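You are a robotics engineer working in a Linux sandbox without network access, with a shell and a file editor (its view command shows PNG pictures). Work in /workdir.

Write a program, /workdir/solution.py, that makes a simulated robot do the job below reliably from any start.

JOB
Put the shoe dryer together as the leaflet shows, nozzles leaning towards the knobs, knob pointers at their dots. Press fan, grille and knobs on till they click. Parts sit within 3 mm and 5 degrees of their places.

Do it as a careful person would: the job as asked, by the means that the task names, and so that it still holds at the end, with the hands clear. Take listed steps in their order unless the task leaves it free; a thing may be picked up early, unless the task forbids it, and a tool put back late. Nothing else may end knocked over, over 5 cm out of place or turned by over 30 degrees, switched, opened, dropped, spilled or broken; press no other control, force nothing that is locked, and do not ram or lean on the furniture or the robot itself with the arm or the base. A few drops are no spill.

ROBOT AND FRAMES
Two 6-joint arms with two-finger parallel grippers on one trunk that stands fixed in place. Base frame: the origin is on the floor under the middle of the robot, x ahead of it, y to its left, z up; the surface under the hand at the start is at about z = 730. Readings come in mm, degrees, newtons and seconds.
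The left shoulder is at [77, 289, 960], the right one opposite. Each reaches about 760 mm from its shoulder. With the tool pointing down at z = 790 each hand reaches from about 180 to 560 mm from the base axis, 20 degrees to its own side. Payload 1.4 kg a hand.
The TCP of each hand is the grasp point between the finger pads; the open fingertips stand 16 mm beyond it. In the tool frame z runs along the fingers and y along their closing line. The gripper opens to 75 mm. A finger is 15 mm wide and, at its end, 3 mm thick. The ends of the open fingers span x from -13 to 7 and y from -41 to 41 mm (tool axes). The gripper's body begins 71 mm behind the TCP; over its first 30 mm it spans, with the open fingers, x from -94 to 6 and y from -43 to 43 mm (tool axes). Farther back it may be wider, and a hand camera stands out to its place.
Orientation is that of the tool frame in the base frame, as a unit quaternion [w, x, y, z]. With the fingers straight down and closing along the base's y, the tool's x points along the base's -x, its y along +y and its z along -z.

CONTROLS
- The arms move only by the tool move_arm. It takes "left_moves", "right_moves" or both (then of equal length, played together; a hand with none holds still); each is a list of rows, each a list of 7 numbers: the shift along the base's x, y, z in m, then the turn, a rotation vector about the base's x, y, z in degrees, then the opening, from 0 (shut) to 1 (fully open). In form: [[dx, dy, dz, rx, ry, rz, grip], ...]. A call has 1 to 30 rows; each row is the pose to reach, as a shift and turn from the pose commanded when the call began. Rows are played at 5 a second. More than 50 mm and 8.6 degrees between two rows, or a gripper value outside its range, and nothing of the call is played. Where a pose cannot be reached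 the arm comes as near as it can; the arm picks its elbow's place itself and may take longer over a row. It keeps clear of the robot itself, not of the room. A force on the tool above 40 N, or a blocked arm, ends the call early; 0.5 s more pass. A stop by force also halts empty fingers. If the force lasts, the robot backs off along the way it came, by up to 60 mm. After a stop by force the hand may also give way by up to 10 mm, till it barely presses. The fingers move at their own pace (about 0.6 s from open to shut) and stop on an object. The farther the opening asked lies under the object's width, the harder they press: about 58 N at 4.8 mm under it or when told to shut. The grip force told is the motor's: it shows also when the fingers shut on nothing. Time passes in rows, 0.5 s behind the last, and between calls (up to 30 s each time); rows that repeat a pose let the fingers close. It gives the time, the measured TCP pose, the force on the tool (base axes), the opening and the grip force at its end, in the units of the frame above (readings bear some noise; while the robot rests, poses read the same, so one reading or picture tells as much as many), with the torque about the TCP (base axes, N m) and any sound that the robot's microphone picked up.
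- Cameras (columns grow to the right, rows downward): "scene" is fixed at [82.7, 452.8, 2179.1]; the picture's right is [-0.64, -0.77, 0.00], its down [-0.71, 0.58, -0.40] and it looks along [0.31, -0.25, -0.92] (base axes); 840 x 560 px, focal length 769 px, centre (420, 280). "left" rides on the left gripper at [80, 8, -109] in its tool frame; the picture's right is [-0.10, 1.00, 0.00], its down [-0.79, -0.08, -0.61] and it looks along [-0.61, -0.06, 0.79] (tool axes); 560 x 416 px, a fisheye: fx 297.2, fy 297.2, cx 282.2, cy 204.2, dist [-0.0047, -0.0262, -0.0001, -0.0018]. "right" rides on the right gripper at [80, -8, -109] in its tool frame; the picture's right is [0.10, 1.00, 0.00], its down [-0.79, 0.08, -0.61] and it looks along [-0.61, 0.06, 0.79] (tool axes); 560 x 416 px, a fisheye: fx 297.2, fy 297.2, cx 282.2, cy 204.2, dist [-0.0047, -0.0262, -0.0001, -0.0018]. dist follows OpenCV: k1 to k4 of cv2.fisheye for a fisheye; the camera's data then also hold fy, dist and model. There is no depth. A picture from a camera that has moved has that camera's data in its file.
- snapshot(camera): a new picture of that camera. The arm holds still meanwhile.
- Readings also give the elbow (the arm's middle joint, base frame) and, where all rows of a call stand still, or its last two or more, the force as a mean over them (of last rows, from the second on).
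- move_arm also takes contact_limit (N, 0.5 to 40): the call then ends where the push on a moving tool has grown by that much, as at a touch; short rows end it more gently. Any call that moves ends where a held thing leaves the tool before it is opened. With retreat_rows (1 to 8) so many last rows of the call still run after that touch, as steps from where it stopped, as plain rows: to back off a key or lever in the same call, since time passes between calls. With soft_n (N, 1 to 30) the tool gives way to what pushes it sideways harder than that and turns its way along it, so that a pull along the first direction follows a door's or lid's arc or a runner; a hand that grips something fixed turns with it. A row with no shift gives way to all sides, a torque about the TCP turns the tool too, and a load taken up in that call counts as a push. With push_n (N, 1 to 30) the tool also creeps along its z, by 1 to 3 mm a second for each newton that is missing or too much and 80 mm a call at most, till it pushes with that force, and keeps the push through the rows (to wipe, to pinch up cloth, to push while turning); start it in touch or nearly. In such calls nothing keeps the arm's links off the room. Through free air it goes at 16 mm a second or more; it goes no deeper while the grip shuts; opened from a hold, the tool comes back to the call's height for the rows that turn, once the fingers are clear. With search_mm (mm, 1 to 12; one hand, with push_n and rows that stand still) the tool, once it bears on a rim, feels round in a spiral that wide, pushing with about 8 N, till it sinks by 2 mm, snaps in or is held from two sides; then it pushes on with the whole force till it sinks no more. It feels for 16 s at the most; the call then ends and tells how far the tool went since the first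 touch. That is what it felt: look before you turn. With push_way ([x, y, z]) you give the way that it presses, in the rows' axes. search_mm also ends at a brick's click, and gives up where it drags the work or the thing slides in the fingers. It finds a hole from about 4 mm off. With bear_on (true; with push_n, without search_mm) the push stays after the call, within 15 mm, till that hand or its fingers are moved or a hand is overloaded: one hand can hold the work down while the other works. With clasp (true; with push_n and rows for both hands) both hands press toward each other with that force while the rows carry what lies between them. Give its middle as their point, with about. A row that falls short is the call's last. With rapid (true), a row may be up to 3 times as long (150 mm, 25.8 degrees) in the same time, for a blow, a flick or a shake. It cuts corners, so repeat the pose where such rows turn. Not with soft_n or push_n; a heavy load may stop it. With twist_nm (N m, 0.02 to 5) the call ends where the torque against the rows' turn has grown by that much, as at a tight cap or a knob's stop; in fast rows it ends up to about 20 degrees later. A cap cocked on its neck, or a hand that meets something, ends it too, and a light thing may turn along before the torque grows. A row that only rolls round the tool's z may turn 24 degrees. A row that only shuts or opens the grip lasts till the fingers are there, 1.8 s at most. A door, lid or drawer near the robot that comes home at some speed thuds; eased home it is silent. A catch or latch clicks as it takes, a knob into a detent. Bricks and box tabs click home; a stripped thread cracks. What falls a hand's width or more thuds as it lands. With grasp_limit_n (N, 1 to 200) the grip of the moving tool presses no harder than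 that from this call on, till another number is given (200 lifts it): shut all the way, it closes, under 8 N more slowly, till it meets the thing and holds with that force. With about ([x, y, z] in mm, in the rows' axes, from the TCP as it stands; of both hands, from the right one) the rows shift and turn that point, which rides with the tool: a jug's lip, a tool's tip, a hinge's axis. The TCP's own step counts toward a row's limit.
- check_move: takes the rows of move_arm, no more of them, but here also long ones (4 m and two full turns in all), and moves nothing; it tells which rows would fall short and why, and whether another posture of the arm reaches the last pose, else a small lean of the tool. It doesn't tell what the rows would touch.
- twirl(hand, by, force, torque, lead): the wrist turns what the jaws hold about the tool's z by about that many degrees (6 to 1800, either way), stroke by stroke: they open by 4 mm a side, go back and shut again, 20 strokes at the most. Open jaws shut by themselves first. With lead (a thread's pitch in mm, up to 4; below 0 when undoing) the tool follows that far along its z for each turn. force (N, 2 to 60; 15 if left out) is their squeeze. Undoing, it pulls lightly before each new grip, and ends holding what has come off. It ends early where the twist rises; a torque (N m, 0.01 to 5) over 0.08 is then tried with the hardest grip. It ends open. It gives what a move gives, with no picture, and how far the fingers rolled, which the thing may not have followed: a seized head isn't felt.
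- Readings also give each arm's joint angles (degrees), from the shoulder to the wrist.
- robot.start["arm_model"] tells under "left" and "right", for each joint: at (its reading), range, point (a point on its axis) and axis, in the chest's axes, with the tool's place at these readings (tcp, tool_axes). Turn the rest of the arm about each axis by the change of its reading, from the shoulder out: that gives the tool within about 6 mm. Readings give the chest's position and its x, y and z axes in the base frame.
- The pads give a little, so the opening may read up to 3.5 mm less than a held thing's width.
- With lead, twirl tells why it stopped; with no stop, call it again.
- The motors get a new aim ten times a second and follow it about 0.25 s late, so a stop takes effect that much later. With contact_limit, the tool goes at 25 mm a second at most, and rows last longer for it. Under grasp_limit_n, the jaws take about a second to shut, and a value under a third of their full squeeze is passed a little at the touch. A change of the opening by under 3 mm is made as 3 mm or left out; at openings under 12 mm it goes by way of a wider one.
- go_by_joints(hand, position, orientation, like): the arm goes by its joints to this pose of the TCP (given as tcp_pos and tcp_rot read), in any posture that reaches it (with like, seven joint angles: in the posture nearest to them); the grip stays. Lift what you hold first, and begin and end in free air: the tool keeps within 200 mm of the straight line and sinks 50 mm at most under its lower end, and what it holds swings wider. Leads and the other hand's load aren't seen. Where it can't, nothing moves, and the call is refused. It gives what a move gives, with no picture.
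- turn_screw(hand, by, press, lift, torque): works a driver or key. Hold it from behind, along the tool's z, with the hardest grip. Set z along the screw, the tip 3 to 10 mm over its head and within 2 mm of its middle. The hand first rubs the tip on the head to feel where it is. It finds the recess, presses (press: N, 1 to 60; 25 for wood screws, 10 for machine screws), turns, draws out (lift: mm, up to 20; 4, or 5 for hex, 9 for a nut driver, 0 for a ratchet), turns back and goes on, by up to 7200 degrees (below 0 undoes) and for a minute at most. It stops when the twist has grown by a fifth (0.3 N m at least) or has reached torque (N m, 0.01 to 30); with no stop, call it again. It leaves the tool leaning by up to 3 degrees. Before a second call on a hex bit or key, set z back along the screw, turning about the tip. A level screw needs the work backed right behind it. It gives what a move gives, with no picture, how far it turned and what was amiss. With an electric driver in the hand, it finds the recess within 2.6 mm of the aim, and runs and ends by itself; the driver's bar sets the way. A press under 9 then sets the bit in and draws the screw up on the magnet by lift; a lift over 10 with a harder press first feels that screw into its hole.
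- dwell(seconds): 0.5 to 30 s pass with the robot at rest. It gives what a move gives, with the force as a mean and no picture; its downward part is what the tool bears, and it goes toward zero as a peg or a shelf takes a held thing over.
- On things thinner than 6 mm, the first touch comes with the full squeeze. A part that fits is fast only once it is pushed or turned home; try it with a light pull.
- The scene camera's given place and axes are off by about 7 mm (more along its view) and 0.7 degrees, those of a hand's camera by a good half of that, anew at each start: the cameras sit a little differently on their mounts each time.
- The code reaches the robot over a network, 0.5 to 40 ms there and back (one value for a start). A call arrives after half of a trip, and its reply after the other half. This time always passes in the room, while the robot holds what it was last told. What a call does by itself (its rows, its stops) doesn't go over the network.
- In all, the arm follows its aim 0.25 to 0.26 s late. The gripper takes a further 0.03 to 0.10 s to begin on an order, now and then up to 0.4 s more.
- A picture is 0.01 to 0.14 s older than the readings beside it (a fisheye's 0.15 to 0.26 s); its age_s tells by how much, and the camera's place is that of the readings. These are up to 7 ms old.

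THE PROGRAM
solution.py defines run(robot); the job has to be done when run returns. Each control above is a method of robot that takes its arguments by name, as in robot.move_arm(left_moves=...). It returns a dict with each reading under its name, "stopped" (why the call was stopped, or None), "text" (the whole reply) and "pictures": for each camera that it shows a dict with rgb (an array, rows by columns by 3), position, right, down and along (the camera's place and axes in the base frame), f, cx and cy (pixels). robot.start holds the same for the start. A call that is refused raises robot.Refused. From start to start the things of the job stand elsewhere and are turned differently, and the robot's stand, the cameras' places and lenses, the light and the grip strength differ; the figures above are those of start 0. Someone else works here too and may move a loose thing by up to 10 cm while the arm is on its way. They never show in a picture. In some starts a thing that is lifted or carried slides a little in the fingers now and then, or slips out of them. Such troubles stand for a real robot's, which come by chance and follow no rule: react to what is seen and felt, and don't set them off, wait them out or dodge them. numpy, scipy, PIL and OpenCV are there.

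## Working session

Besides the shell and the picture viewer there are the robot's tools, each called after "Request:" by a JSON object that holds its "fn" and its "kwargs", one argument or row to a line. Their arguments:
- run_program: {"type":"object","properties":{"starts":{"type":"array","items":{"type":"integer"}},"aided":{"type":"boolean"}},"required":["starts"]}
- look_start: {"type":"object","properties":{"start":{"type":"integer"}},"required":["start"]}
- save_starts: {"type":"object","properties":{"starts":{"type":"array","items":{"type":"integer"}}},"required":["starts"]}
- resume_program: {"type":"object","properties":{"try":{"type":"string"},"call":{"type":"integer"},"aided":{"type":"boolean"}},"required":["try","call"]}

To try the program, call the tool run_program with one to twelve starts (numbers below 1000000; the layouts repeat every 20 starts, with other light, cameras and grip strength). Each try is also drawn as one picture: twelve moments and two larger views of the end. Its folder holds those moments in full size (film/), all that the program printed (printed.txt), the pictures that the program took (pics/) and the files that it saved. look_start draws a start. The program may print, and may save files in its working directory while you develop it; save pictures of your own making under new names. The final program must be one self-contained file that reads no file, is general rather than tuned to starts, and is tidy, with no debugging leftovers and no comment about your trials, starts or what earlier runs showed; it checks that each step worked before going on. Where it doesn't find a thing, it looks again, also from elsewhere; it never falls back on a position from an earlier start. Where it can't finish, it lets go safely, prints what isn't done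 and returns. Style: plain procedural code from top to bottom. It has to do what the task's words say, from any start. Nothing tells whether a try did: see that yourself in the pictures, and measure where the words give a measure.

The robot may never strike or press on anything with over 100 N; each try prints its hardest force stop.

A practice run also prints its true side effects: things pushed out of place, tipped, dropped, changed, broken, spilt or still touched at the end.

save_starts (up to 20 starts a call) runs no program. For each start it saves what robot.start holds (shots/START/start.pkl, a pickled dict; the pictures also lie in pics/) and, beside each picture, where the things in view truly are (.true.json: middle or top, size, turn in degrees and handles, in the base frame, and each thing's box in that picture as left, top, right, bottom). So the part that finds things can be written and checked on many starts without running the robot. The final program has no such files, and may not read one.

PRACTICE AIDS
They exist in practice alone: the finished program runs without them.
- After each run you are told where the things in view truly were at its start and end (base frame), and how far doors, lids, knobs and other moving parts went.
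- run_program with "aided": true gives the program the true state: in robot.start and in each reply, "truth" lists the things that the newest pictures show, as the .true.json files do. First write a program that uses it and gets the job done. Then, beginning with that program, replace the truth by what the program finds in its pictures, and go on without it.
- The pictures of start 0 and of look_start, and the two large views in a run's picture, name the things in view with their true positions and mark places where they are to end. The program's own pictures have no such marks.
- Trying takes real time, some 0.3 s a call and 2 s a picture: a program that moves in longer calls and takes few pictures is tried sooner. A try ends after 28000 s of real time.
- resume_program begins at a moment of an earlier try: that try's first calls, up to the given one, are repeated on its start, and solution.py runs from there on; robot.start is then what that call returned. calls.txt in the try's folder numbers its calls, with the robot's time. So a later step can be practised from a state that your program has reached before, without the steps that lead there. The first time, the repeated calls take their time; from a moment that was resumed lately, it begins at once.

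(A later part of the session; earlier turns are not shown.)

View /workdir/runs/036_start114/film.png

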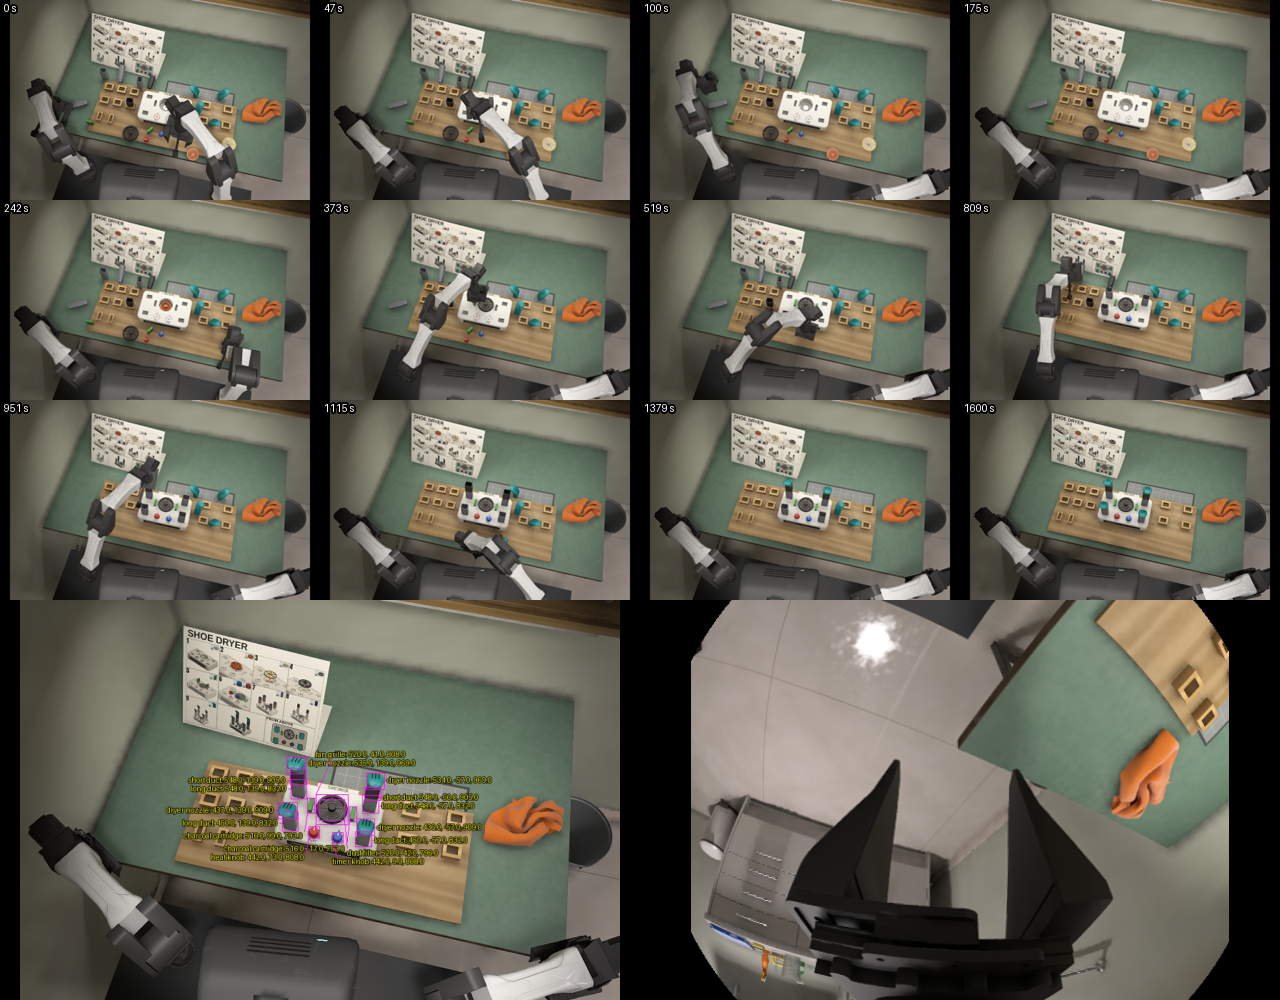

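Request:
{"fn": "run_program", "kwargs": {
  "starts": [117,118,119,140,122,123]
}}

```text
start 117: the program ran to its end; ended at 1608 s after 891 calls; force stops 0; side effects: none; picture: runs/037_start117/film.png
truly, at the start (base frame, mm): long duct middle [570.0, 505.0, 748.0], turned -98.0 degrees; dryer nozzle middle [525.0, -174.0, 786.0], turned -90.0 degrees; long duct middle [300.0, 330.0, 792.0], turned -1.0 degrees; dryer nozzle middle [504.0, -238.0, 784.0], turned 90.0 degrees; long duct middle [599.0, 207.0, 781.0], turned -130.0 degrees; dryer nozzle middle [379.0, -186.0, 784.0], turned 33.0 degrees; long duct middle [421.0, 526.0, 744.0], turned 171.0 degrees; dryer nozzle middle [437.0, -338.0, 785.0], turned -129.0 degrees; short duct middle [616.0, 78.0, 769.0], turned -144.0 degrees; charcoal cartridge middle [332.0, 473.0, 736.0], turned 91.0 degrees; short duct middle [315.0, 147.0, 780.0], turned 152.0 degrees; charcoal cartridge middle [613.0, 299.0, 752.0], turned -177.0 degrees; dust filter middle [299.0, -285.0, 748.0], turned 147.0 degrees; heat knob middle [256.0, 125.0, 750.0], turned -63.0 degrees; timer knob middle [282.0, -38.0, 750.0], turned -125.0 degrees; fan wheel middle [588.0, -52.0, 750.0], turned 59.0 degrees
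truly, at the end (base frame, mm): long duct middle [498.0, 139.0, 832.0], turned 90.0 degrees; dryer nozzle middle [484.0, -58.0, 969.0], turned -90.0 degrees; long duct middle [400.0, 139.0, 832.0], turned -91.0 degrees; dryer nozzle middle [484.0, 140.0, 969.0], turned -89.0 degrees; long duct middle [400.0, -57.0, 832.0], turned -90.0 degrees; dryer nozzle middle [386.0, -57.0, 909.0], turned -90.0 degrees; long duct middle [498.0, -57.0, 832.0], turned 90.0 degrees; dryer nozzle middle [387.0, 139.0, 909.0], turned -91.0 degrees; short duct middle [497.0, 140.0, 905.0], turned -89.0 degrees; charcoal cartridge middle [466.0, 99.0, 793.0], turned -89.0 degrees; short duct middle [497.0, -57.0, 905.0], turned 90.0 degrees; charcoal cartridge middle [466.0, -17.0, 793.0], turned 90.0 degrees; dust filter middle [470.0, 42.0, 796.0], turned -144.0 degrees; heat knob middle [392.0, 73.0, 808.0], turned -91.0 degrees; timer knob middle [392.0, 9.0, 808.0], turned -90.0 degrees; fan grille middle [470.0, 41.0, 808.0], turned -44.0 degrees
The shoe dryer is put together.

start 118: the program ran to its end; ended at 1537 s after 855 calls; force stops 0; side effects: none; picture: runs/037_start118/film.png
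truly, at the start (base frame, mm): long duct middle [542.0, 366.0, 781.0], turned 177.0 degrees; dryer nozzle middle [475.0, -294.0, 784.0], turned 6.0 degrees; long duct middle [478.0, 261.0, 794.0], turned -90.0 degrees; dryer nozzle middle [560.0, -391.0, 773.0], turned 74.0 degrees; long duct middle [515.0, 187.0, 792.0], turned -89.0 degrees; dryer nozzle middle [392.0, -287.0, 784.0], turned -88.0 degrees; long duct middle [364.0, 477.0, 748.0], turned 131.0 degrees; dryer nozzle middle [380.0, -349.0, 786.0], turned -90.0 degrees; short duct middle [577.0, 256.0, 744.0], turned 73.0 degrees; charcoal cartridge middle [338.0, 287.0, 763.0], turned -9.0 degrees; short duct middle [352.0, 206.0, 780.0], turned -176.0 degrees; charcoal cartridge middle [293.0, 271.0, 763.0], turned -90.0 degrees; dust filter middle [262.0, -306.0, 748.0], turned -16.0 degrees; heat knob middle [236.0, 61.0, 750.0], turned 58.0 degrees; timer knob middle [277.0, -12.0, 750.0], turned -3.0 degrees; fan wheel middle [260.0, -189.0, 753.0], turned 37.0 degrees
truly, at the end (base frame, mm): long duct middle [350.0, -107.0, 832.0], turned 90.0 degrees; dryer nozzle middle [337.0, -107.0, 909.0], turned -90.0 degrees; long duct middle [350.0, 89.0, 832.0], turned -89.0 degrees; dryer nozzle middle [434.0, 89.0, 969.0], turned -89.0 degrees; long duct middle [448.0, 89.0, 832.0], turned -90.0 degrees; dryer nozzle middle [434.0, -108.0, 969.0], turned -89.0 degrees; long duct middle [448.0, -107.0, 832.0], turned 90.0 degrees; dryer nozzle middle [337.0, 88.0, 909.0], turned -89.0 degrees; short duct middle [447.0, -107.0, 905.0], turned 91.0 degrees; charcoal cartridge middle [416.0, 49.0, 793.0], turned -89.0 degrees; short duct middle [447.0, 89.0, 905.0], turned -90.0 degrees; charcoal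 cartridge middle [416.0, -67.0, 793.0], turned -90.0 degrees; dust filter middle [421.0, -9.0, 796.0], turned 85.0 degrees; heat knob middle [342.0, 23.0, 808.0], turned -88.0 degrees; timer knob middle [342.0, -41.0, 808.0], turned -90.0 degrees; fan grille middle [420.0, -9.0, 808.0], turned -53.0 degrees
The shoe dryer is put together.

start 119: the program ran to its end; ended at 1412 s after 812 calls; force stops 0; side effects: none; picture: runs/037_start119/film.png
truly, at the start (base frame, mm): long duct middle [645.0, 302.0, 781.0], turned -62.0 degrees; dryer nozzle middle [543.0, -259.0, 784.0], turned 157.0 degrees; long duct middle [578.0, 261.0, 794.0], turned -90.0 degrees; dryer nozzle middle [662.0, -357.0, 773.0], turned 148.0 degrees; long duct middle [670.0, 61.0, 763.0], turned 165.0 degrees; dryer nozzle middle [410.0, -236.0, 784.0], turned -149.0 degrees; long duct middle [551.0, 460.0, 744.0], turned -14.0 degrees; dryer nozzle middle [516.0, -354.0, 786.0], turned -95.0 degrees; short duct middle [493.0, 261.0, 782.0], turned -90.0 degrees; charcoal cartridge middle [327.0, 414.0, 736.0], turned -124.0 degrees; short duct middle [648.0, 200.0, 769.0], turned 145.0 degrees; charcoal cartridge middle [439.0, 210.0, 763.0], turned -126.0 degrees; dust filter middle [351.0, -383.0, 748.0], turned -63.0 degrees; heat knob middle [338.0, 86.0, 750.0], turned -111.0 degrees; timer knob middle [385.0, -28.0, 750.0], turned -155.0 degrees; fan wheel middle [305.0, -139.0, 753.0], turned 147.0 degrees
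truly, at the end (base frame, mm): long duct middle [548.0, 89.0, 832.0], turned -90.0 degrees; dryer nozzle middle [534.0, -107.0, 969.0], turned -89.0 degrees; long duct middle [450.0, 89.0, 832.0], turned -91.0 degrees; dryer nozzle middle [534.0, 89.0, 969.0], turned -89.0 degrees; long duct middle [450.0, -107.0, 832.0], turned 90.0 degrees; dryer nozzle middle [436.0, -108.0, 909.0], turned -90.0 degrees; long duct middle [548.0, -107.0, 832.0], turned -90.0 degrees; dryer nozzle middle [437.0, 89.0, 909.0], turned -91.0 degrees; short duct middle [548.0, 89.0, 905.0], turned -89.0 degrees; charcoal cartridge middle [516.0, -67.0, 793.0], turned 90.0 degrees; short duct middle [548.0, -107.0, 905.0], turned 91.0 degrees; charcoal cartridge middle [515.0, 49.0, 793.0], turned 90.0 degrees; dust filter middle [520.0, -8.0, 796.0], turned -17.0 degrees; heat knob middle [442.0, 23.0, 808.0], turned -91.0 degrees; timer knob middle [442.0, -41.0, 808.0], turned -91.0 degrees; fan grille middle [520.0, -9.0, 808.0], turned 91.0 degrees
The shoe dryer is put together.

start 140: the program ran to its end; ended at 2072 s after 1088 calls; force stops 0; side effects: none; picture: runs/037_start140/film.png
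truly, at the start (base frame, mm): long duct middle [598.0, 379.0, 792.0], turned 178.0 degrees; dryer nozzle middle [701.0, -236.0, 749.0], turned -166.0 degrees; long duct middle [715.0, 108.0, 749.0], turned -178.0 degrees; dryer nozzle middle [533.0, -356.0, 784.0], turned -2.0 degrees; long duct middle [703.0, 57.0, 744.0], turned 63.0 degrees; dryer nozzle middle [451.0, -279.0, 784.0], turned -48.0 degrees; long duct middle [455.0, 334.0, 792.0], turned 98.0 degrees; dryer nozzle middle [466.0, -380.0, 784.0], turned 73.0 degrees; short duct middle [407.0, 231.0, 780.0], turned -44.0 degrees; charcoal cartridge middle [528.0, 337.0, 763.0], turned 179.0 degrees; short duct middle [311.0, 204.0, 780.0], turned -8.0 degrees; charcoal cartridge middle [633.0, 200.0, 752.0], turned -10.0 degrees; dust filter middle [353.0, -364.0, 748.0], turned 118.0 degrees; heat knob middle [340.0, 93.0, 750.0], turned -178.0 degrees; timer knob middle [332.0, -90.0, 750.0], turned 112.0 degrees; fan wheel middle [338.0, -236.0, 753.0], turned 59.0 degrees
truly, at the end (base frame, mm): long duct middle [449.0, 89.0, 832.0], turned 90.0 degrees; dryer nozzle middle [533.0, 89.0, 969.0], turned -88.0 degrees; long duct middle [548.0, -107.0, 832.0], turned -90.0 degrees; dryer nozzle middle [436.0, -107.0, 909.0], turned -90.0 degrees; long duct middle [450.0, -107.0, 832.0], turned 90.0 degrees; dryer nozzle middle [534.0, -107.0, 969.0], turned -91.0 degrees; long duct middle [547.0, 89.0, 832.0], turned 91.0 degrees; dryer nozzle middle [436.0, 89.0, 909.0], turned -90.0 degrees; short duct middle [547.0, 89.0, 905.0], turned -88.0 degrees; charcoal cartridge middle [516.0, 49.0, 793.0], turned 90.0 degrees; short duct middle [547.0, -107.0, 905.0], turned -91.0 degrees;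 charcoal cartridge middle [515.0, -66.0, 793.0], turned -90.0 degrees; dust filter middle [519.0, -9.0, 796.0], turned 171.0 degrees; heat knob middle [442.0, 23.0, 808.0], turned -91.0 degrees; timer knob middle [442.0, -41.0, 808.0], turned -91.0 degrees; fan grille middle [520.0, -9.0, 808.0], turned 67.0 degrees
The shoe dryer is put together.

start 122: the program ran to its end; ended at 1667 s after 861 calls; force stops 0; side effects: none; picture: runs/037_start122/film.png
truly, at the start (base frame, mm): long duct middle [452.0, 417.0, 744.0], turned 5.0 degrees; dryer nozzle middle [598.0, -280.0, 754.0], turned -89.0 degrees; long duct middle [574.0, 30.0, 744.0], turned 40.0 degrees; dryer nozzle middle [474.0, -399.0, 786.0], turned -90.0 degrees; long duct middle [542.0, -6.0, 781.0], turned 146.0 degrees; dryer nozzle middle [403.0, -339.0, 784.0], turned -75.0 degrees; long duct middle [280.0, 429.0, 744.0], turned 179.0 degrees; dryer nozzle middle [325.0, -379.0, 784.0], turned 175.0 degrees; short duct middle [276.0, -12.0, 780.0], turned -70.0 degrees; charcoal cartridge middle [261.0, 243.0, 763.0], turned -71.0 degrees; short duct middle [345.0, 211.0, 780.0], turned -58.0 degrees; charcoal cartridge middle [520.0, 127.0, 763.0], turned 20.0 degrees; dust filter middle [229.0, -399.0, 748.0], turned -98.0 degrees; heat knob middle [213.0, -5.0, 750.0], turned 149.0 degrees; timer knob middle [216.0, -90.0, 750.0], turned -160.0 degrees; fan wheel middle [247.0, -218.0, 753.0], turned -141.0 degrees
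truly, at the end (base frame, mm): long duct middle [350.0, -157.0, 832.0], turned -89.0 degrees; dryer nozzle middle [336.0, -158.0, 909.0], turned -88.0 degrees; long duct middle [448.0, -157.0, 832.0], turned 90.0 degrees; dryer nozzle middle [434.0, -158.0, 969.0], turned -89.0 degrees; long duct middle [448.0, 39.0, 832.0], turned 90.0 degrees; dryer nozzle middle [435.0, 39.0, 969.0], turned -91.0 degrees; long duct middle [350.0, 39.0, 832.0], turned 90.0 degrees; dryer nozzle middle [336.0, 39.0, 909.0], turned -90.0 degrees; short duct middle [447.0, -158.0, 905.0], turned -89.0 degrees; charcoal cartridge middle [416.0, -117.0, 793.0], turned -89.0 degrees; short duct middle [448.0, 39.0, 905.0], turned -91.0 degrees; charcoal cartridge middle [416.0, -1.0, 793.0], turned -90.0 degrees; dust filter middle [419.0, -59.0, 796.0], turned 81.0 degrees; heat knob middle [342.0, -27.0, 808.0], turned -92.0 degrees; timer knob middle [342.0, -91.0, 808.0], turned -90.0 degrees; fan grille middle [420.0, -59.0, 808.0], turned -160.0 degrees
The shoe dryer is put together.

start 123: the program ran to its end; ended at 1970 s after 1054 calls; force stops 0; side effects: none; picture: runs/037_start123/film.png
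truly, at the start (base frame, mm): long duct middle [644.0, 387.0, 781.0], turned -16.0 degrees; dryer nozzle middle [543.0, -250.0, 784.0], turned 90.0 degrees; long duct middle [663.0, 308.0, 748.0], turned 132.0 degrees; dryer nozzle middle [618.0, -294.0, 784.0], turned 4.0 degrees; long duct middle [671.0, 175.0, 763.0], turned 82.0 degrees; dryer nozzle middle [467.0, -219.0, 784.0], turned 92.0 degrees; long duct middle [492.0, 469.0, 748.0], turned -100.0 degrees; dryer nozzle middle [456.0, -294.0, 784.0], turned 38.0 degrees; short duct middle [444.0, 222.0, 780.0], turned -171.0 degrees; charcoal cartridge middle [458.0, 328.0, 763.0], turned -15.0 degrees; short duct middle [535.0, 239.0, 781.0], turned -134.0 degrees; charcoal cartridge middle [316.0, 261.0, 763.0], turned -43.0 degrees; dust filter middle [344.0, -384.0, 748.0], turned 76.0 degrees; heat knob middle [328.0, 27.0, 750.0], turned -64.0 degrees; timer knob middle [290.0, -66.0, 742.0], turned 79.0 degrees; fan wheel middle [670.0, -204.0, 742.0], turned 83.0 degrees
truly, at the end (base frame, mm): long duct middle [450.0, 89.0, 832.0], turned -90.0 degrees; dryer nozzle middle [534.0, 89.0, 969.0], turned -89.0 degrees; long duct middle [548.0, -107.0, 832.0], turned 90.0 degrees; dryer nozzle middle [436.0, -107.0, 909.0], turned -91.0 degrees; long duct middle [450.0, -107.0, 832.0], turned 90.0 degrees; dryer nozzle middle [436.0, 90.0, 909.0], turned -91.0 degrees; long duct middle [548.0, 89.0, 832.0], turned 90.0 degrees; dryer nozzle middle [534.0, -108.0, 969.0], turned -90.0 degrees; short duct middle [547.0, 89.0, 905.0], turned -90.0 degrees; charcoal cartridge middle [516.0, -67.0, 793.0], turned -90.0 degrees; short duct middle [548.0, -108.0, 905.0], turned -90.0 degrees;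 charcoal cartridge middle [516.0, 50.0, 793.0], turned -90.0 degrees; dust filter middle [520.0, -9.0, 796.0], turned 152.0 degrees; heat knob middle [442.0, 23.0, 808.0], turned -90.0 degrees; timer knob middle [442.0, -41.0, 808.0], turned -90.0 degrees; fan grille middle [520.0, -9.0, 808.0], turned -61.0 degrees
The shoe dryer is put together.
```

Request:
{"fn": "run_program", "kwargs": {
  "starts": [121,124,125,126,132,127]
}}

```text
start 121: the program ran to its end; ended at 2395 s after 1334 calls; force stops 0; side effects: none; picture: runs/038_start121/film.png
truly, at the start (base frame, mm): long duct middle [544.0, 508.0, 744.0], turned -177.0 degrees; dryer nozzle middle [587.0, -165.0, 773.0], turned -135.0 degrees; long duct middle [403.0, 256.0, 793.0], turned -80.0 degrees; dryer nozzle middle [626.0, -246.0, 773.0], turned 14.0 degrees; long duct middle [592.0, 332.0, 781.0], turned 48.0 degrees; dryer nozzle middle [395.0, -173.0, 752.0], turned -163.0 degrees; long duct middle [377.0, 506.0, 744.0], turned 23.0 degrees; dryer nozzle middle [497.0, -332.0, 784.0], turned 51.0 degrees; short duct middle [489.0, 245.0, 781.0], turned -1.0 degrees; charcoal cartridge middle [260.0, 386.0, 763.0], turned -91.0 degrees; short duct middle [592.0, 146.0, 769.0], turned -139.0 degrees; charcoal cartridge middle [481.0, 315.0, 763.0], turned 12.0 degrees; dust filter middle [274.0, -279.0, 748.0], turned -120.0 degrees; heat knob middle [281.0, 128.0, 750.0], turned 23.0 degrees; timer knob middle [287.0, -43.0, 750.0], turned 137.0 degrees; fan wheel middle [497.0, -244.0, 753.0], turned 103.0 degrees
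truly, at the end (base frame, mm): long duct middle [498.0, -57.0, 832.0], turned 90.0 degrees; dryer nozzle middle [484.0, 138.0, 969.0], turned -89.0 degrees; long duct middle [400.0, 139.0, 832.0], turned -90.0 degrees; dryer nozzle middle [386.0, -57.0, 909.0], turned -91.0 degrees; long duct middle [400.0, -57.0, 832.0], turned -90.0 degrees; dryer nozzle middle [386.0, 140.0, 909.0], turned -90.0 degrees; long duct middle [498.0, 139.0, 832.0], turned -90.0 degrees; dryer nozzle middle [484.0, -58.0, 969.0], turned -89.0 degrees; short duct middle [497.0, -57.0, 905.0], turned 90.0 degrees; charcoal cartridge middle [466.0, -17.0, 793.0], turned 90.0 degrees; short duct middle [498.0, 139.0, 905.0], turned -89.0 degrees; charcoal cartridge middle [466.0, 99.0, 793.0], turned -90.0 degrees; dust filter middle [469.0, 41.0, 796.0], turned -49.0 degrees; heat knob middle [392.0, 73.0, 808.0], turned -90.0 degrees; timer knob middle [392.0, 9.0, 808.0], turned -90.0 degrees; fan grille middle [470.0, 41.0, 808.0], turned -48.0 degrees
The shoe dryer is put together.

start 124: the program ran to its end; ended at 1498 s after 821 calls; force stops 0; side effects: none; picture: runs/038_start124/film.png
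truly, at the start (base frame, mm): long duct middle [608.0, 430.0, 781.0], turned 87.0 degrees; dryer nozzle middle [524.0, -174.0, 786.0], turned -90.0 degrees; long duct middle [528.0, 311.0, 794.0], turned -90.0 degrees; dryer nozzle middle [550.0, -239.0, 784.0], turned -68.0 degrees; long duct middle [659.0, 69.0, 748.0], turned 22.0 degrees; dryer nozzle middle [351.0, -177.0, 784.0], turned 24.0 degrees; long duct middle [382.0, 360.0, 792.0], turned 111.0 degrees; dryer nozzle middle [429.0, -299.0, 786.0], turned -90.0 degrees; short duct middle [314.0, 92.0, 780.0], turned -96.0 degrees; charcoal cartridge middle [281.0, 371.0, 763.0], turned 156.0 degrees; short duct middle [608.0, 324.0, 769.0], turned -105.0 degrees; charcoal cartridge middle [609.0, 262.0, 752.0], turned -133.0 degrees; dust filter middle [258.0, -288.0, 748.0], turned 134.0 degrees; heat knob middle [230.0, 124.0, 742.0], turned -94.0 degrees; timer knob middle [268.0, -72.0, 750.0], turned -160.0 degrees; fan wheel middle [256.0, -167.0, 753.0], turned 6.0 degrees
truly, at the end (base frame, mm): long duct middle [400.0, -57.0, 832.0], turned 90.0 degrees; dryer nozzle middle [485.0, 140.0, 969.0], turned -92.0 degrees; long duct middle [498.0, 139.0, 832.0], turned -91.0 degrees; dryer nozzle middle [484.0, -57.0, 969.0], turned -91.0 degrees; long duct middle [498.0, -57.0, 832.0], turned 90.0 degrees; dryer nozzle middle [386.0, -58.0, 909.0], turned -90.0 degrees; long duct middle [400.0, 139.0, 832.0], turned 90.0 degrees; dryer nozzle middle [387.0, 138.0, 909.0], turned -90.0 degrees; short duct middle [498.0, -57.0, 905.0], turned -91.0 degrees; charcoal cartridge middle [466.0, 99.0, 793.0], turned 90.0 degrees; short duct middle [498.0, 139.0, 905.0], turned -92.0 degrees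; charcoal cartridge middle [466.0, -17.0, 793.0], turned 90.0 degrees; dust filter middle [470.0, 40.0, 796.0], turned 50.0 degrees; heat knob middle [392.0, 73.0, 808.0], turned -91.0 degrees; timer knob middle [392.0, 9.0, 808.0], turned -90.0 degrees; fan grille middle [470.0, 41.0, 808.0], turned 129.0 degrees
The shoe dryer is put together.

start 125: the program ran to its end; ended at 1880 s after 998 calls; force stops 0; side effects: none; picture: runs/038_start125/film.png
truly, at the start (base frame, mm): long duct middle [463.0, 429.0, 792.0], turned 1.0 degrees; dryer nozzle middle [524.0, -104.0, 784.0], turned 86.0 degrees; long duct middle [313.0, 227.0, 792.0], turned -56.0 degrees; dryer nozzle middle [617.0, -242.0, 741.0], turned 105.0 degrees; long duct middle [559.0, 149.0, 781.0], turned 81.0 degrees; dryer nozzle middle [409.0, -227.0, 784.0], turned 172.0 degrees; long duct middle [330.0, 526.0, 748.0], turned -116.0 degrees; dryer nozzle middle [380.0, -299.0, 786.0], turned -90.0 degrees; short duct middle [348.0, 295.0, 780.0], turned -167.0 degrees; charcoal cartridge middle [215.0, 415.0, 763.0], turned 162.0 degrees; short duct middle [541.0, 301.0, 769.0], turned -6.0 degrees; charcoal cartridge middle [438.0, 209.0, 763.0], turned -155.0 degrees; dust filter middle [273.0, -325.0, 748.0], turned 173.0 degrees; heat knob middle [283.0, 83.0, 750.0], turned 160.0 degrees; timer knob middle [217.0, -16.0, 750.0], turned -119.0 degrees; fan wheel middle [214.0, -196.0, 753.0], turned 21.0 degrees
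truly, at the end (base frame, mm): long duct middle [350.0, 139.0, 832.0], turned -90.0 degrees; dryer nozzle middle [435.0, 139.0, 969.0], turned -90.0 degrees; long duct middle [448.0, 139.0, 832.0], turned -90.0 degrees; dryer nozzle middle [336.0, 140.0, 909.0], turned -90.0 degrees; long duct middle [350.0, -57.0, 832.0], turned 90.0 degrees; dryer nozzle middle [336.0, -57.0, 909.0], turned -90.0 degrees; long duct middle [448.0, -57.0, 832.0], turned -90.0 degrees; dryer nozzle middle [434.0, -58.0, 969.0], turned -90.0 degrees; short duct middle [448.0, 139.0, 905.0], turned -90.0 degrees; charcoal cartridge middle [416.0, 99.0, 793.0], turned 90.0 degrees; short duct middle [448.0, -58.0, 905.0], turned -90.0 degrees; charcoal cartridge middle [416.0, -17.0, 793.0], turned -90.0 degrees; dust filter middle [419.0, 41.0, 796.0], turned 10.0 degrees; heat knob middle [342.0, 73.0, 808.0], turned -91.0 degrees; timer knob middle [342.0, 9.0, 808.0], turned -91.0 degrees; fan grille middle [420.0, 41.0, 808.0], turned -63.0 degrees
The shoe dryer is put together.

start 126: the program ran to its end; ended at 1331 s after 755 calls; force stops 0; side effects: none; picture: runs/038_start126/film.png
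truly, at the start (base frame, mm): long duct middle [579.0, 466.0, 748.0], turned 118.0 degrees; dryer nozzle middle [662.0, -221.0, 773.0], turned -125.0 degrees; long duct middle [578.0, 261.0, 794.0], turned -90.0 degrees; dryer nozzle middle [648.0, -335.0, 773.0], turned 179.0 degrees; long duct middle [322.0, 273.0, 792.0], turned 50.0 degrees; dryer nozzle middle [480.0, -272.0, 784.0], turned 175.0 degrees; long duct middle [386.0, 380.0, 792.0], turned 125.0 degrees; dryer nozzle middle [530.0, -386.0, 784.0], turned -12.0 degrees; short duct middle [642.0, 197.0, 769.0], turned 14.0 degrees; charcoal cartridge middle [329.0, 375.0, 763.0], turned -28.0 degrees; short duct middle [659.0, 34.0, 769.0], turned 38.0 degrees; charcoal cartridge middle [429.0, 203.0, 763.0], turned -14.0 degrees; dust filter middle [354.0, -382.0, 748.0], turned -80.0 degrees; heat knob middle [307.0, 57.0, 750.0], turned -79.0 degrees; timer knob middle [336.0, -136.0, 750.0], turned 64.0 degrees; fan wheel middle [378.0, -209.0, 753.0], turned -90.0 degrees
truly, at the end (base frame, mm): long duct middle [548.0, -107.0, 832.0], turned 90.0 degrees; dryer nozzle middle [535.0, 88.0, 969.0], turned -88.0 degrees; long duct middle [548.0, 89.0, 832.0], turned -89.0 degrees; dryer nozzle middle [436.0, 88.0, 909.0], turned -89.0 degrees; long duct middle [450.0, 89.0, 832.0], turned 91.0 degrees; dryer nozzle middle [437.0, -107.0, 909.0], turned -89.0 degrees; long duct middle [450.0, -107.0, 832.0], turned 91.0 degrees; dryer nozzle middle [534.0, -107.0, 969.0], turned -90.0 degrees; short duct middle [547.0, -107.0, 905.0], turned -90.0 degrees; charcoal cartridge middle [516.0, 49.0, 793.0], turned -90.0 degrees; short duct middle [548.0, 89.0, 905.0], turned 93.0 degrees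; charcoal cartridge middle [516.0, -67.0, 793.0], turned -90.0 degrees; dust filter middle [520.0, -9.0, 796.0], turned 40.0 degrees; heat knob middle [442.0, 23.0, 808.0], turned -91.0 degrees; timer knob middle [442.0, -41.0, 808.0], turned -90.0 degrees; fan grille middle [520.0, -9.0, 808.0], turned 141.0 degrees
The shoe dryer is put together.

start 132: the program ran to its end; ended at 2315 s after 1125 calls; force stops 0; side effects: none; picture: runs/038_start132/film.png
truly, at the start (base frame, mm): long duct middle [559.0, 275.0, 782.0], turned 75.0 degrees; dryer nozzle middle [723.0, -249.0, 773.0], turned 86.0 degrees; long duct middle [594.0, 203.0, 769.0], turned 147.0 degrees; dryer nozzle middle [795.0, -378.0, 754.0], turned -124.0 degrees; long duct middle [720.0, -14.0, 781.0], turned -113.0 degrees; dryer nozzle middle [564.0, -248.0, 786.0], turned -1.0 degrees; long duct middle [494.0, 424.0, 748.0], turned -126.0 degrees; dryer nozzle middle [527.0, -356.0, 784.0], turned 29.0 degrees; short duct middle [735.0, 39.0, 744.0], turned -103.0 degrees; charcoal cartridge middle [494.0, 248.0, 763.0], turned -93.0 degrees; short duct middle [753.0, 167.0, 744.0], turned 47.0 degrees; charcoal cartridge middle [389.0, 208.0, 763.0], turned -70.0 degrees; dust filter middle [368.0, -427.0, 748.0], turned 43.0 degrees; heat knob middle [393.0, 29.0, 750.0], turned 83.0 degrees; timer knob middle [416.0, -143.0, 750.0], turned -2.0 degrees; fan wheel middle [410.0, -217.0, 753.0], turned 161.0 degrees
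truly, at the end (base frame, mm): long duct middle [500.0, 39.0, 832.0], turned 91.0 degrees; dryer nozzle middle [460.0, -348.0, 752.0], turned -34.0 degrees; long duct middle [598.0, 39.0, 832.0], turned 90.0 degrees; dryer nozzle middle [795.0, -378.0, 754.0], turned -124.0 degrees; long duct middle [598.0, -157.0, 832.0], turned -90.0 degrees; dryer nozzle middle [564.0, -247.0, 786.0], turned -1.0 degrees; long duct middle [500.0, -157.0, 832.0], turned -90.0 degrees; dryer nozzle middle [527.0, -356.0, 784.0], turned 29.0 degrees; short duct middle [751.0, 16.0, 744.0], turned -164.0 degrees; charcoal cartridge middle [566.0, -117.0, 793.0], turned 90.0 degrees; short duct middle [597.0, 39.0, 905.0], turned 90.0 degrees; charcoal cartridge middle [566.0, -1.0, 793.0], turned -90.0 degrees; dust filter middle [570.0, -59.0, 796.0], turned 99.0 degrees; heat knob middle [492.0, -27.0, 808.0], turned -89.0 degrees; timer knob middle [492.0, -91.0, 808.0], turned -91.0 degrees; fan grille middle [570.0, -59.0, 808.0], turned 152.0 degrees
Not fitted: short duct, nozzle

start 127: the program ran to its end; ended at 2532 s after 1288 calls; force stops 0; side effects: none; picture: runs/038_start127/film.png
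truly, at the start (base frame, mm): long duct middle [593.0, 399.0, 781.0], turned 96.0 degrees; dryer nozzle middle [609.0, -158.0, 773.0], turned 147.0 degrees; long duct middle [402.0, 284.0, 793.0], turned 19.0 degrees; dryer nozzle middle [530.0, -312.0, 747.0], turned 91.0 degrees; long duct middle [282.0, 137.0, 792.0], turned -157.0 degrees; dryer nozzle middle [429.0, -124.0, 786.0], turned -90.0 degrees; long duct middle [379.0, 470.0, 792.0], turned 71.0 degrees; dryer nozzle middle [429.0, -249.0, 786.0], turned -90.0 degrees; short duct middle [486.0, 345.0, 781.0], turned 130.0 degrees; charcoal cartridge middle [386.0, 414.0, 763.0], turned 111.0 degrees; short duct middle [642.0, 125.0, 748.0], turned 169.0 degrees; charcoal cartridge middle [380.0, 340.0, 763.0], turned 176.0 degrees; dust filter middle [349.0, -288.0, 748.0], turned -5.0 degrees; heat knob middle [337.0, 206.0, 750.0], turned 73.0 degrees; timer knob middle [339.0, 39.0, 750.0], turned -173.0 degrees; fan wheel middle [605.0, -7.0, 742.0], turned -131.0 degrees
truly, at the end (base frame, mm): long duct middle [498.0, -7.0, 832.0], turned 90.0 degrees; dryer nozzle middle [386.0, 189.0, 909.0], turned -90.0 degrees; long duct middle [400.0, -7.0, 832.0], turned -90.0 degrees; dryer nozzle middle [387.0, -7.0, 909.0], turned -90.0 degrees; long duct middle [400.0, 189.0, 832.0], turned -90.0 degrees; dryer nozzle middle [485.0, 189.0, 969.0], turned -90.0 degrees; long duct middle [498.0, 189.0, 832.0], turned 90.0 degrees; dryer nozzle middle [485.0, -7.0, 969.0], turned -91.0 degrees; short duct middle [498.0, 189.0, 905.0], turned 90.0 degrees; charcoal cartridge middle [466.0, 149.0, 793.0], turned -90.0 degrees; short duct middle [498.0, -7.0, 905.0], turned 89.0 degrees; charcoal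 cartridge middle [466.0, 33.0, 793.0], turned -90.0 degrees; dust filter middle [470.0, 92.0, 796.0], turned 54.0 degrees; heat knob middle [392.0, 123.0, 808.0], turned -87.0 degrees; timer knob middle [392.0, 59.0, 808.0], turned -92.0 degrees; fan grille middle [470.0, 91.0, 808.0], turned 85.0 degrees
The shoe dryer is put together.
```

```bash
cd /workdir; ls runs/038_start132; cat runs/038_start132/printed.txt; cat tmp/dry_a.txt; wc -l runs/038_start132/calls.txt; ls runs | grep -E "start(12|32|52|72|92|112|132)$"; cmp solution.py tmp/built_036.py
```

```text
calls.txt
film
film.png
pics
printed.txt
solution.py
Not fitted: short duct, nozzle
0 [499.  -9.] EARLY SLIDE4:l[-39.4 6.9] EARLY SLIDE4:r[-0.0 -220.0] EARLY lo:rs32/120> fa:r du:r gr:l ca:l ca:l he:l ti:r lo:l lo:ls30/120> lo:r/55 lo:l lo:r/70 sh:l sh:r no:r/130> no:r> no:l/55 no:r no:r/72 no:r   147
4 [449.  41.] fa:l du:r gr:l ca:l ca:l SLIDE4:l[0.0 150.0] he:ls21/110> he:l/70> he:l ti:l lo:l lo:ls32/120> lo:r/50 lo:l lo:l/125> lo:l/80 sh:l sh:r no:r no:r no:r no:r   393
12 [549. -59.] EARLY lo:rs28/75> EARLY SLIDE4:l[-23.9 65.8] EARLY no:rs21> fa:r du:r gr:r ca:l/55 ca:l> ca:r he:r ti:r lo:l/105> lo:l/55 lo:r lo:l lo:l/90 sh:l/140> sh:r/60 NO PLAN NO PLAN NO PLAN LEFT [(np.str_('short duct'), array([189.,  98., -56.]), 90)] 241
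1125 runs/038_start132/calls.txt
008_start12
009_start12
024_start12
025_start12
030_start72
033_start112
038_start132
```

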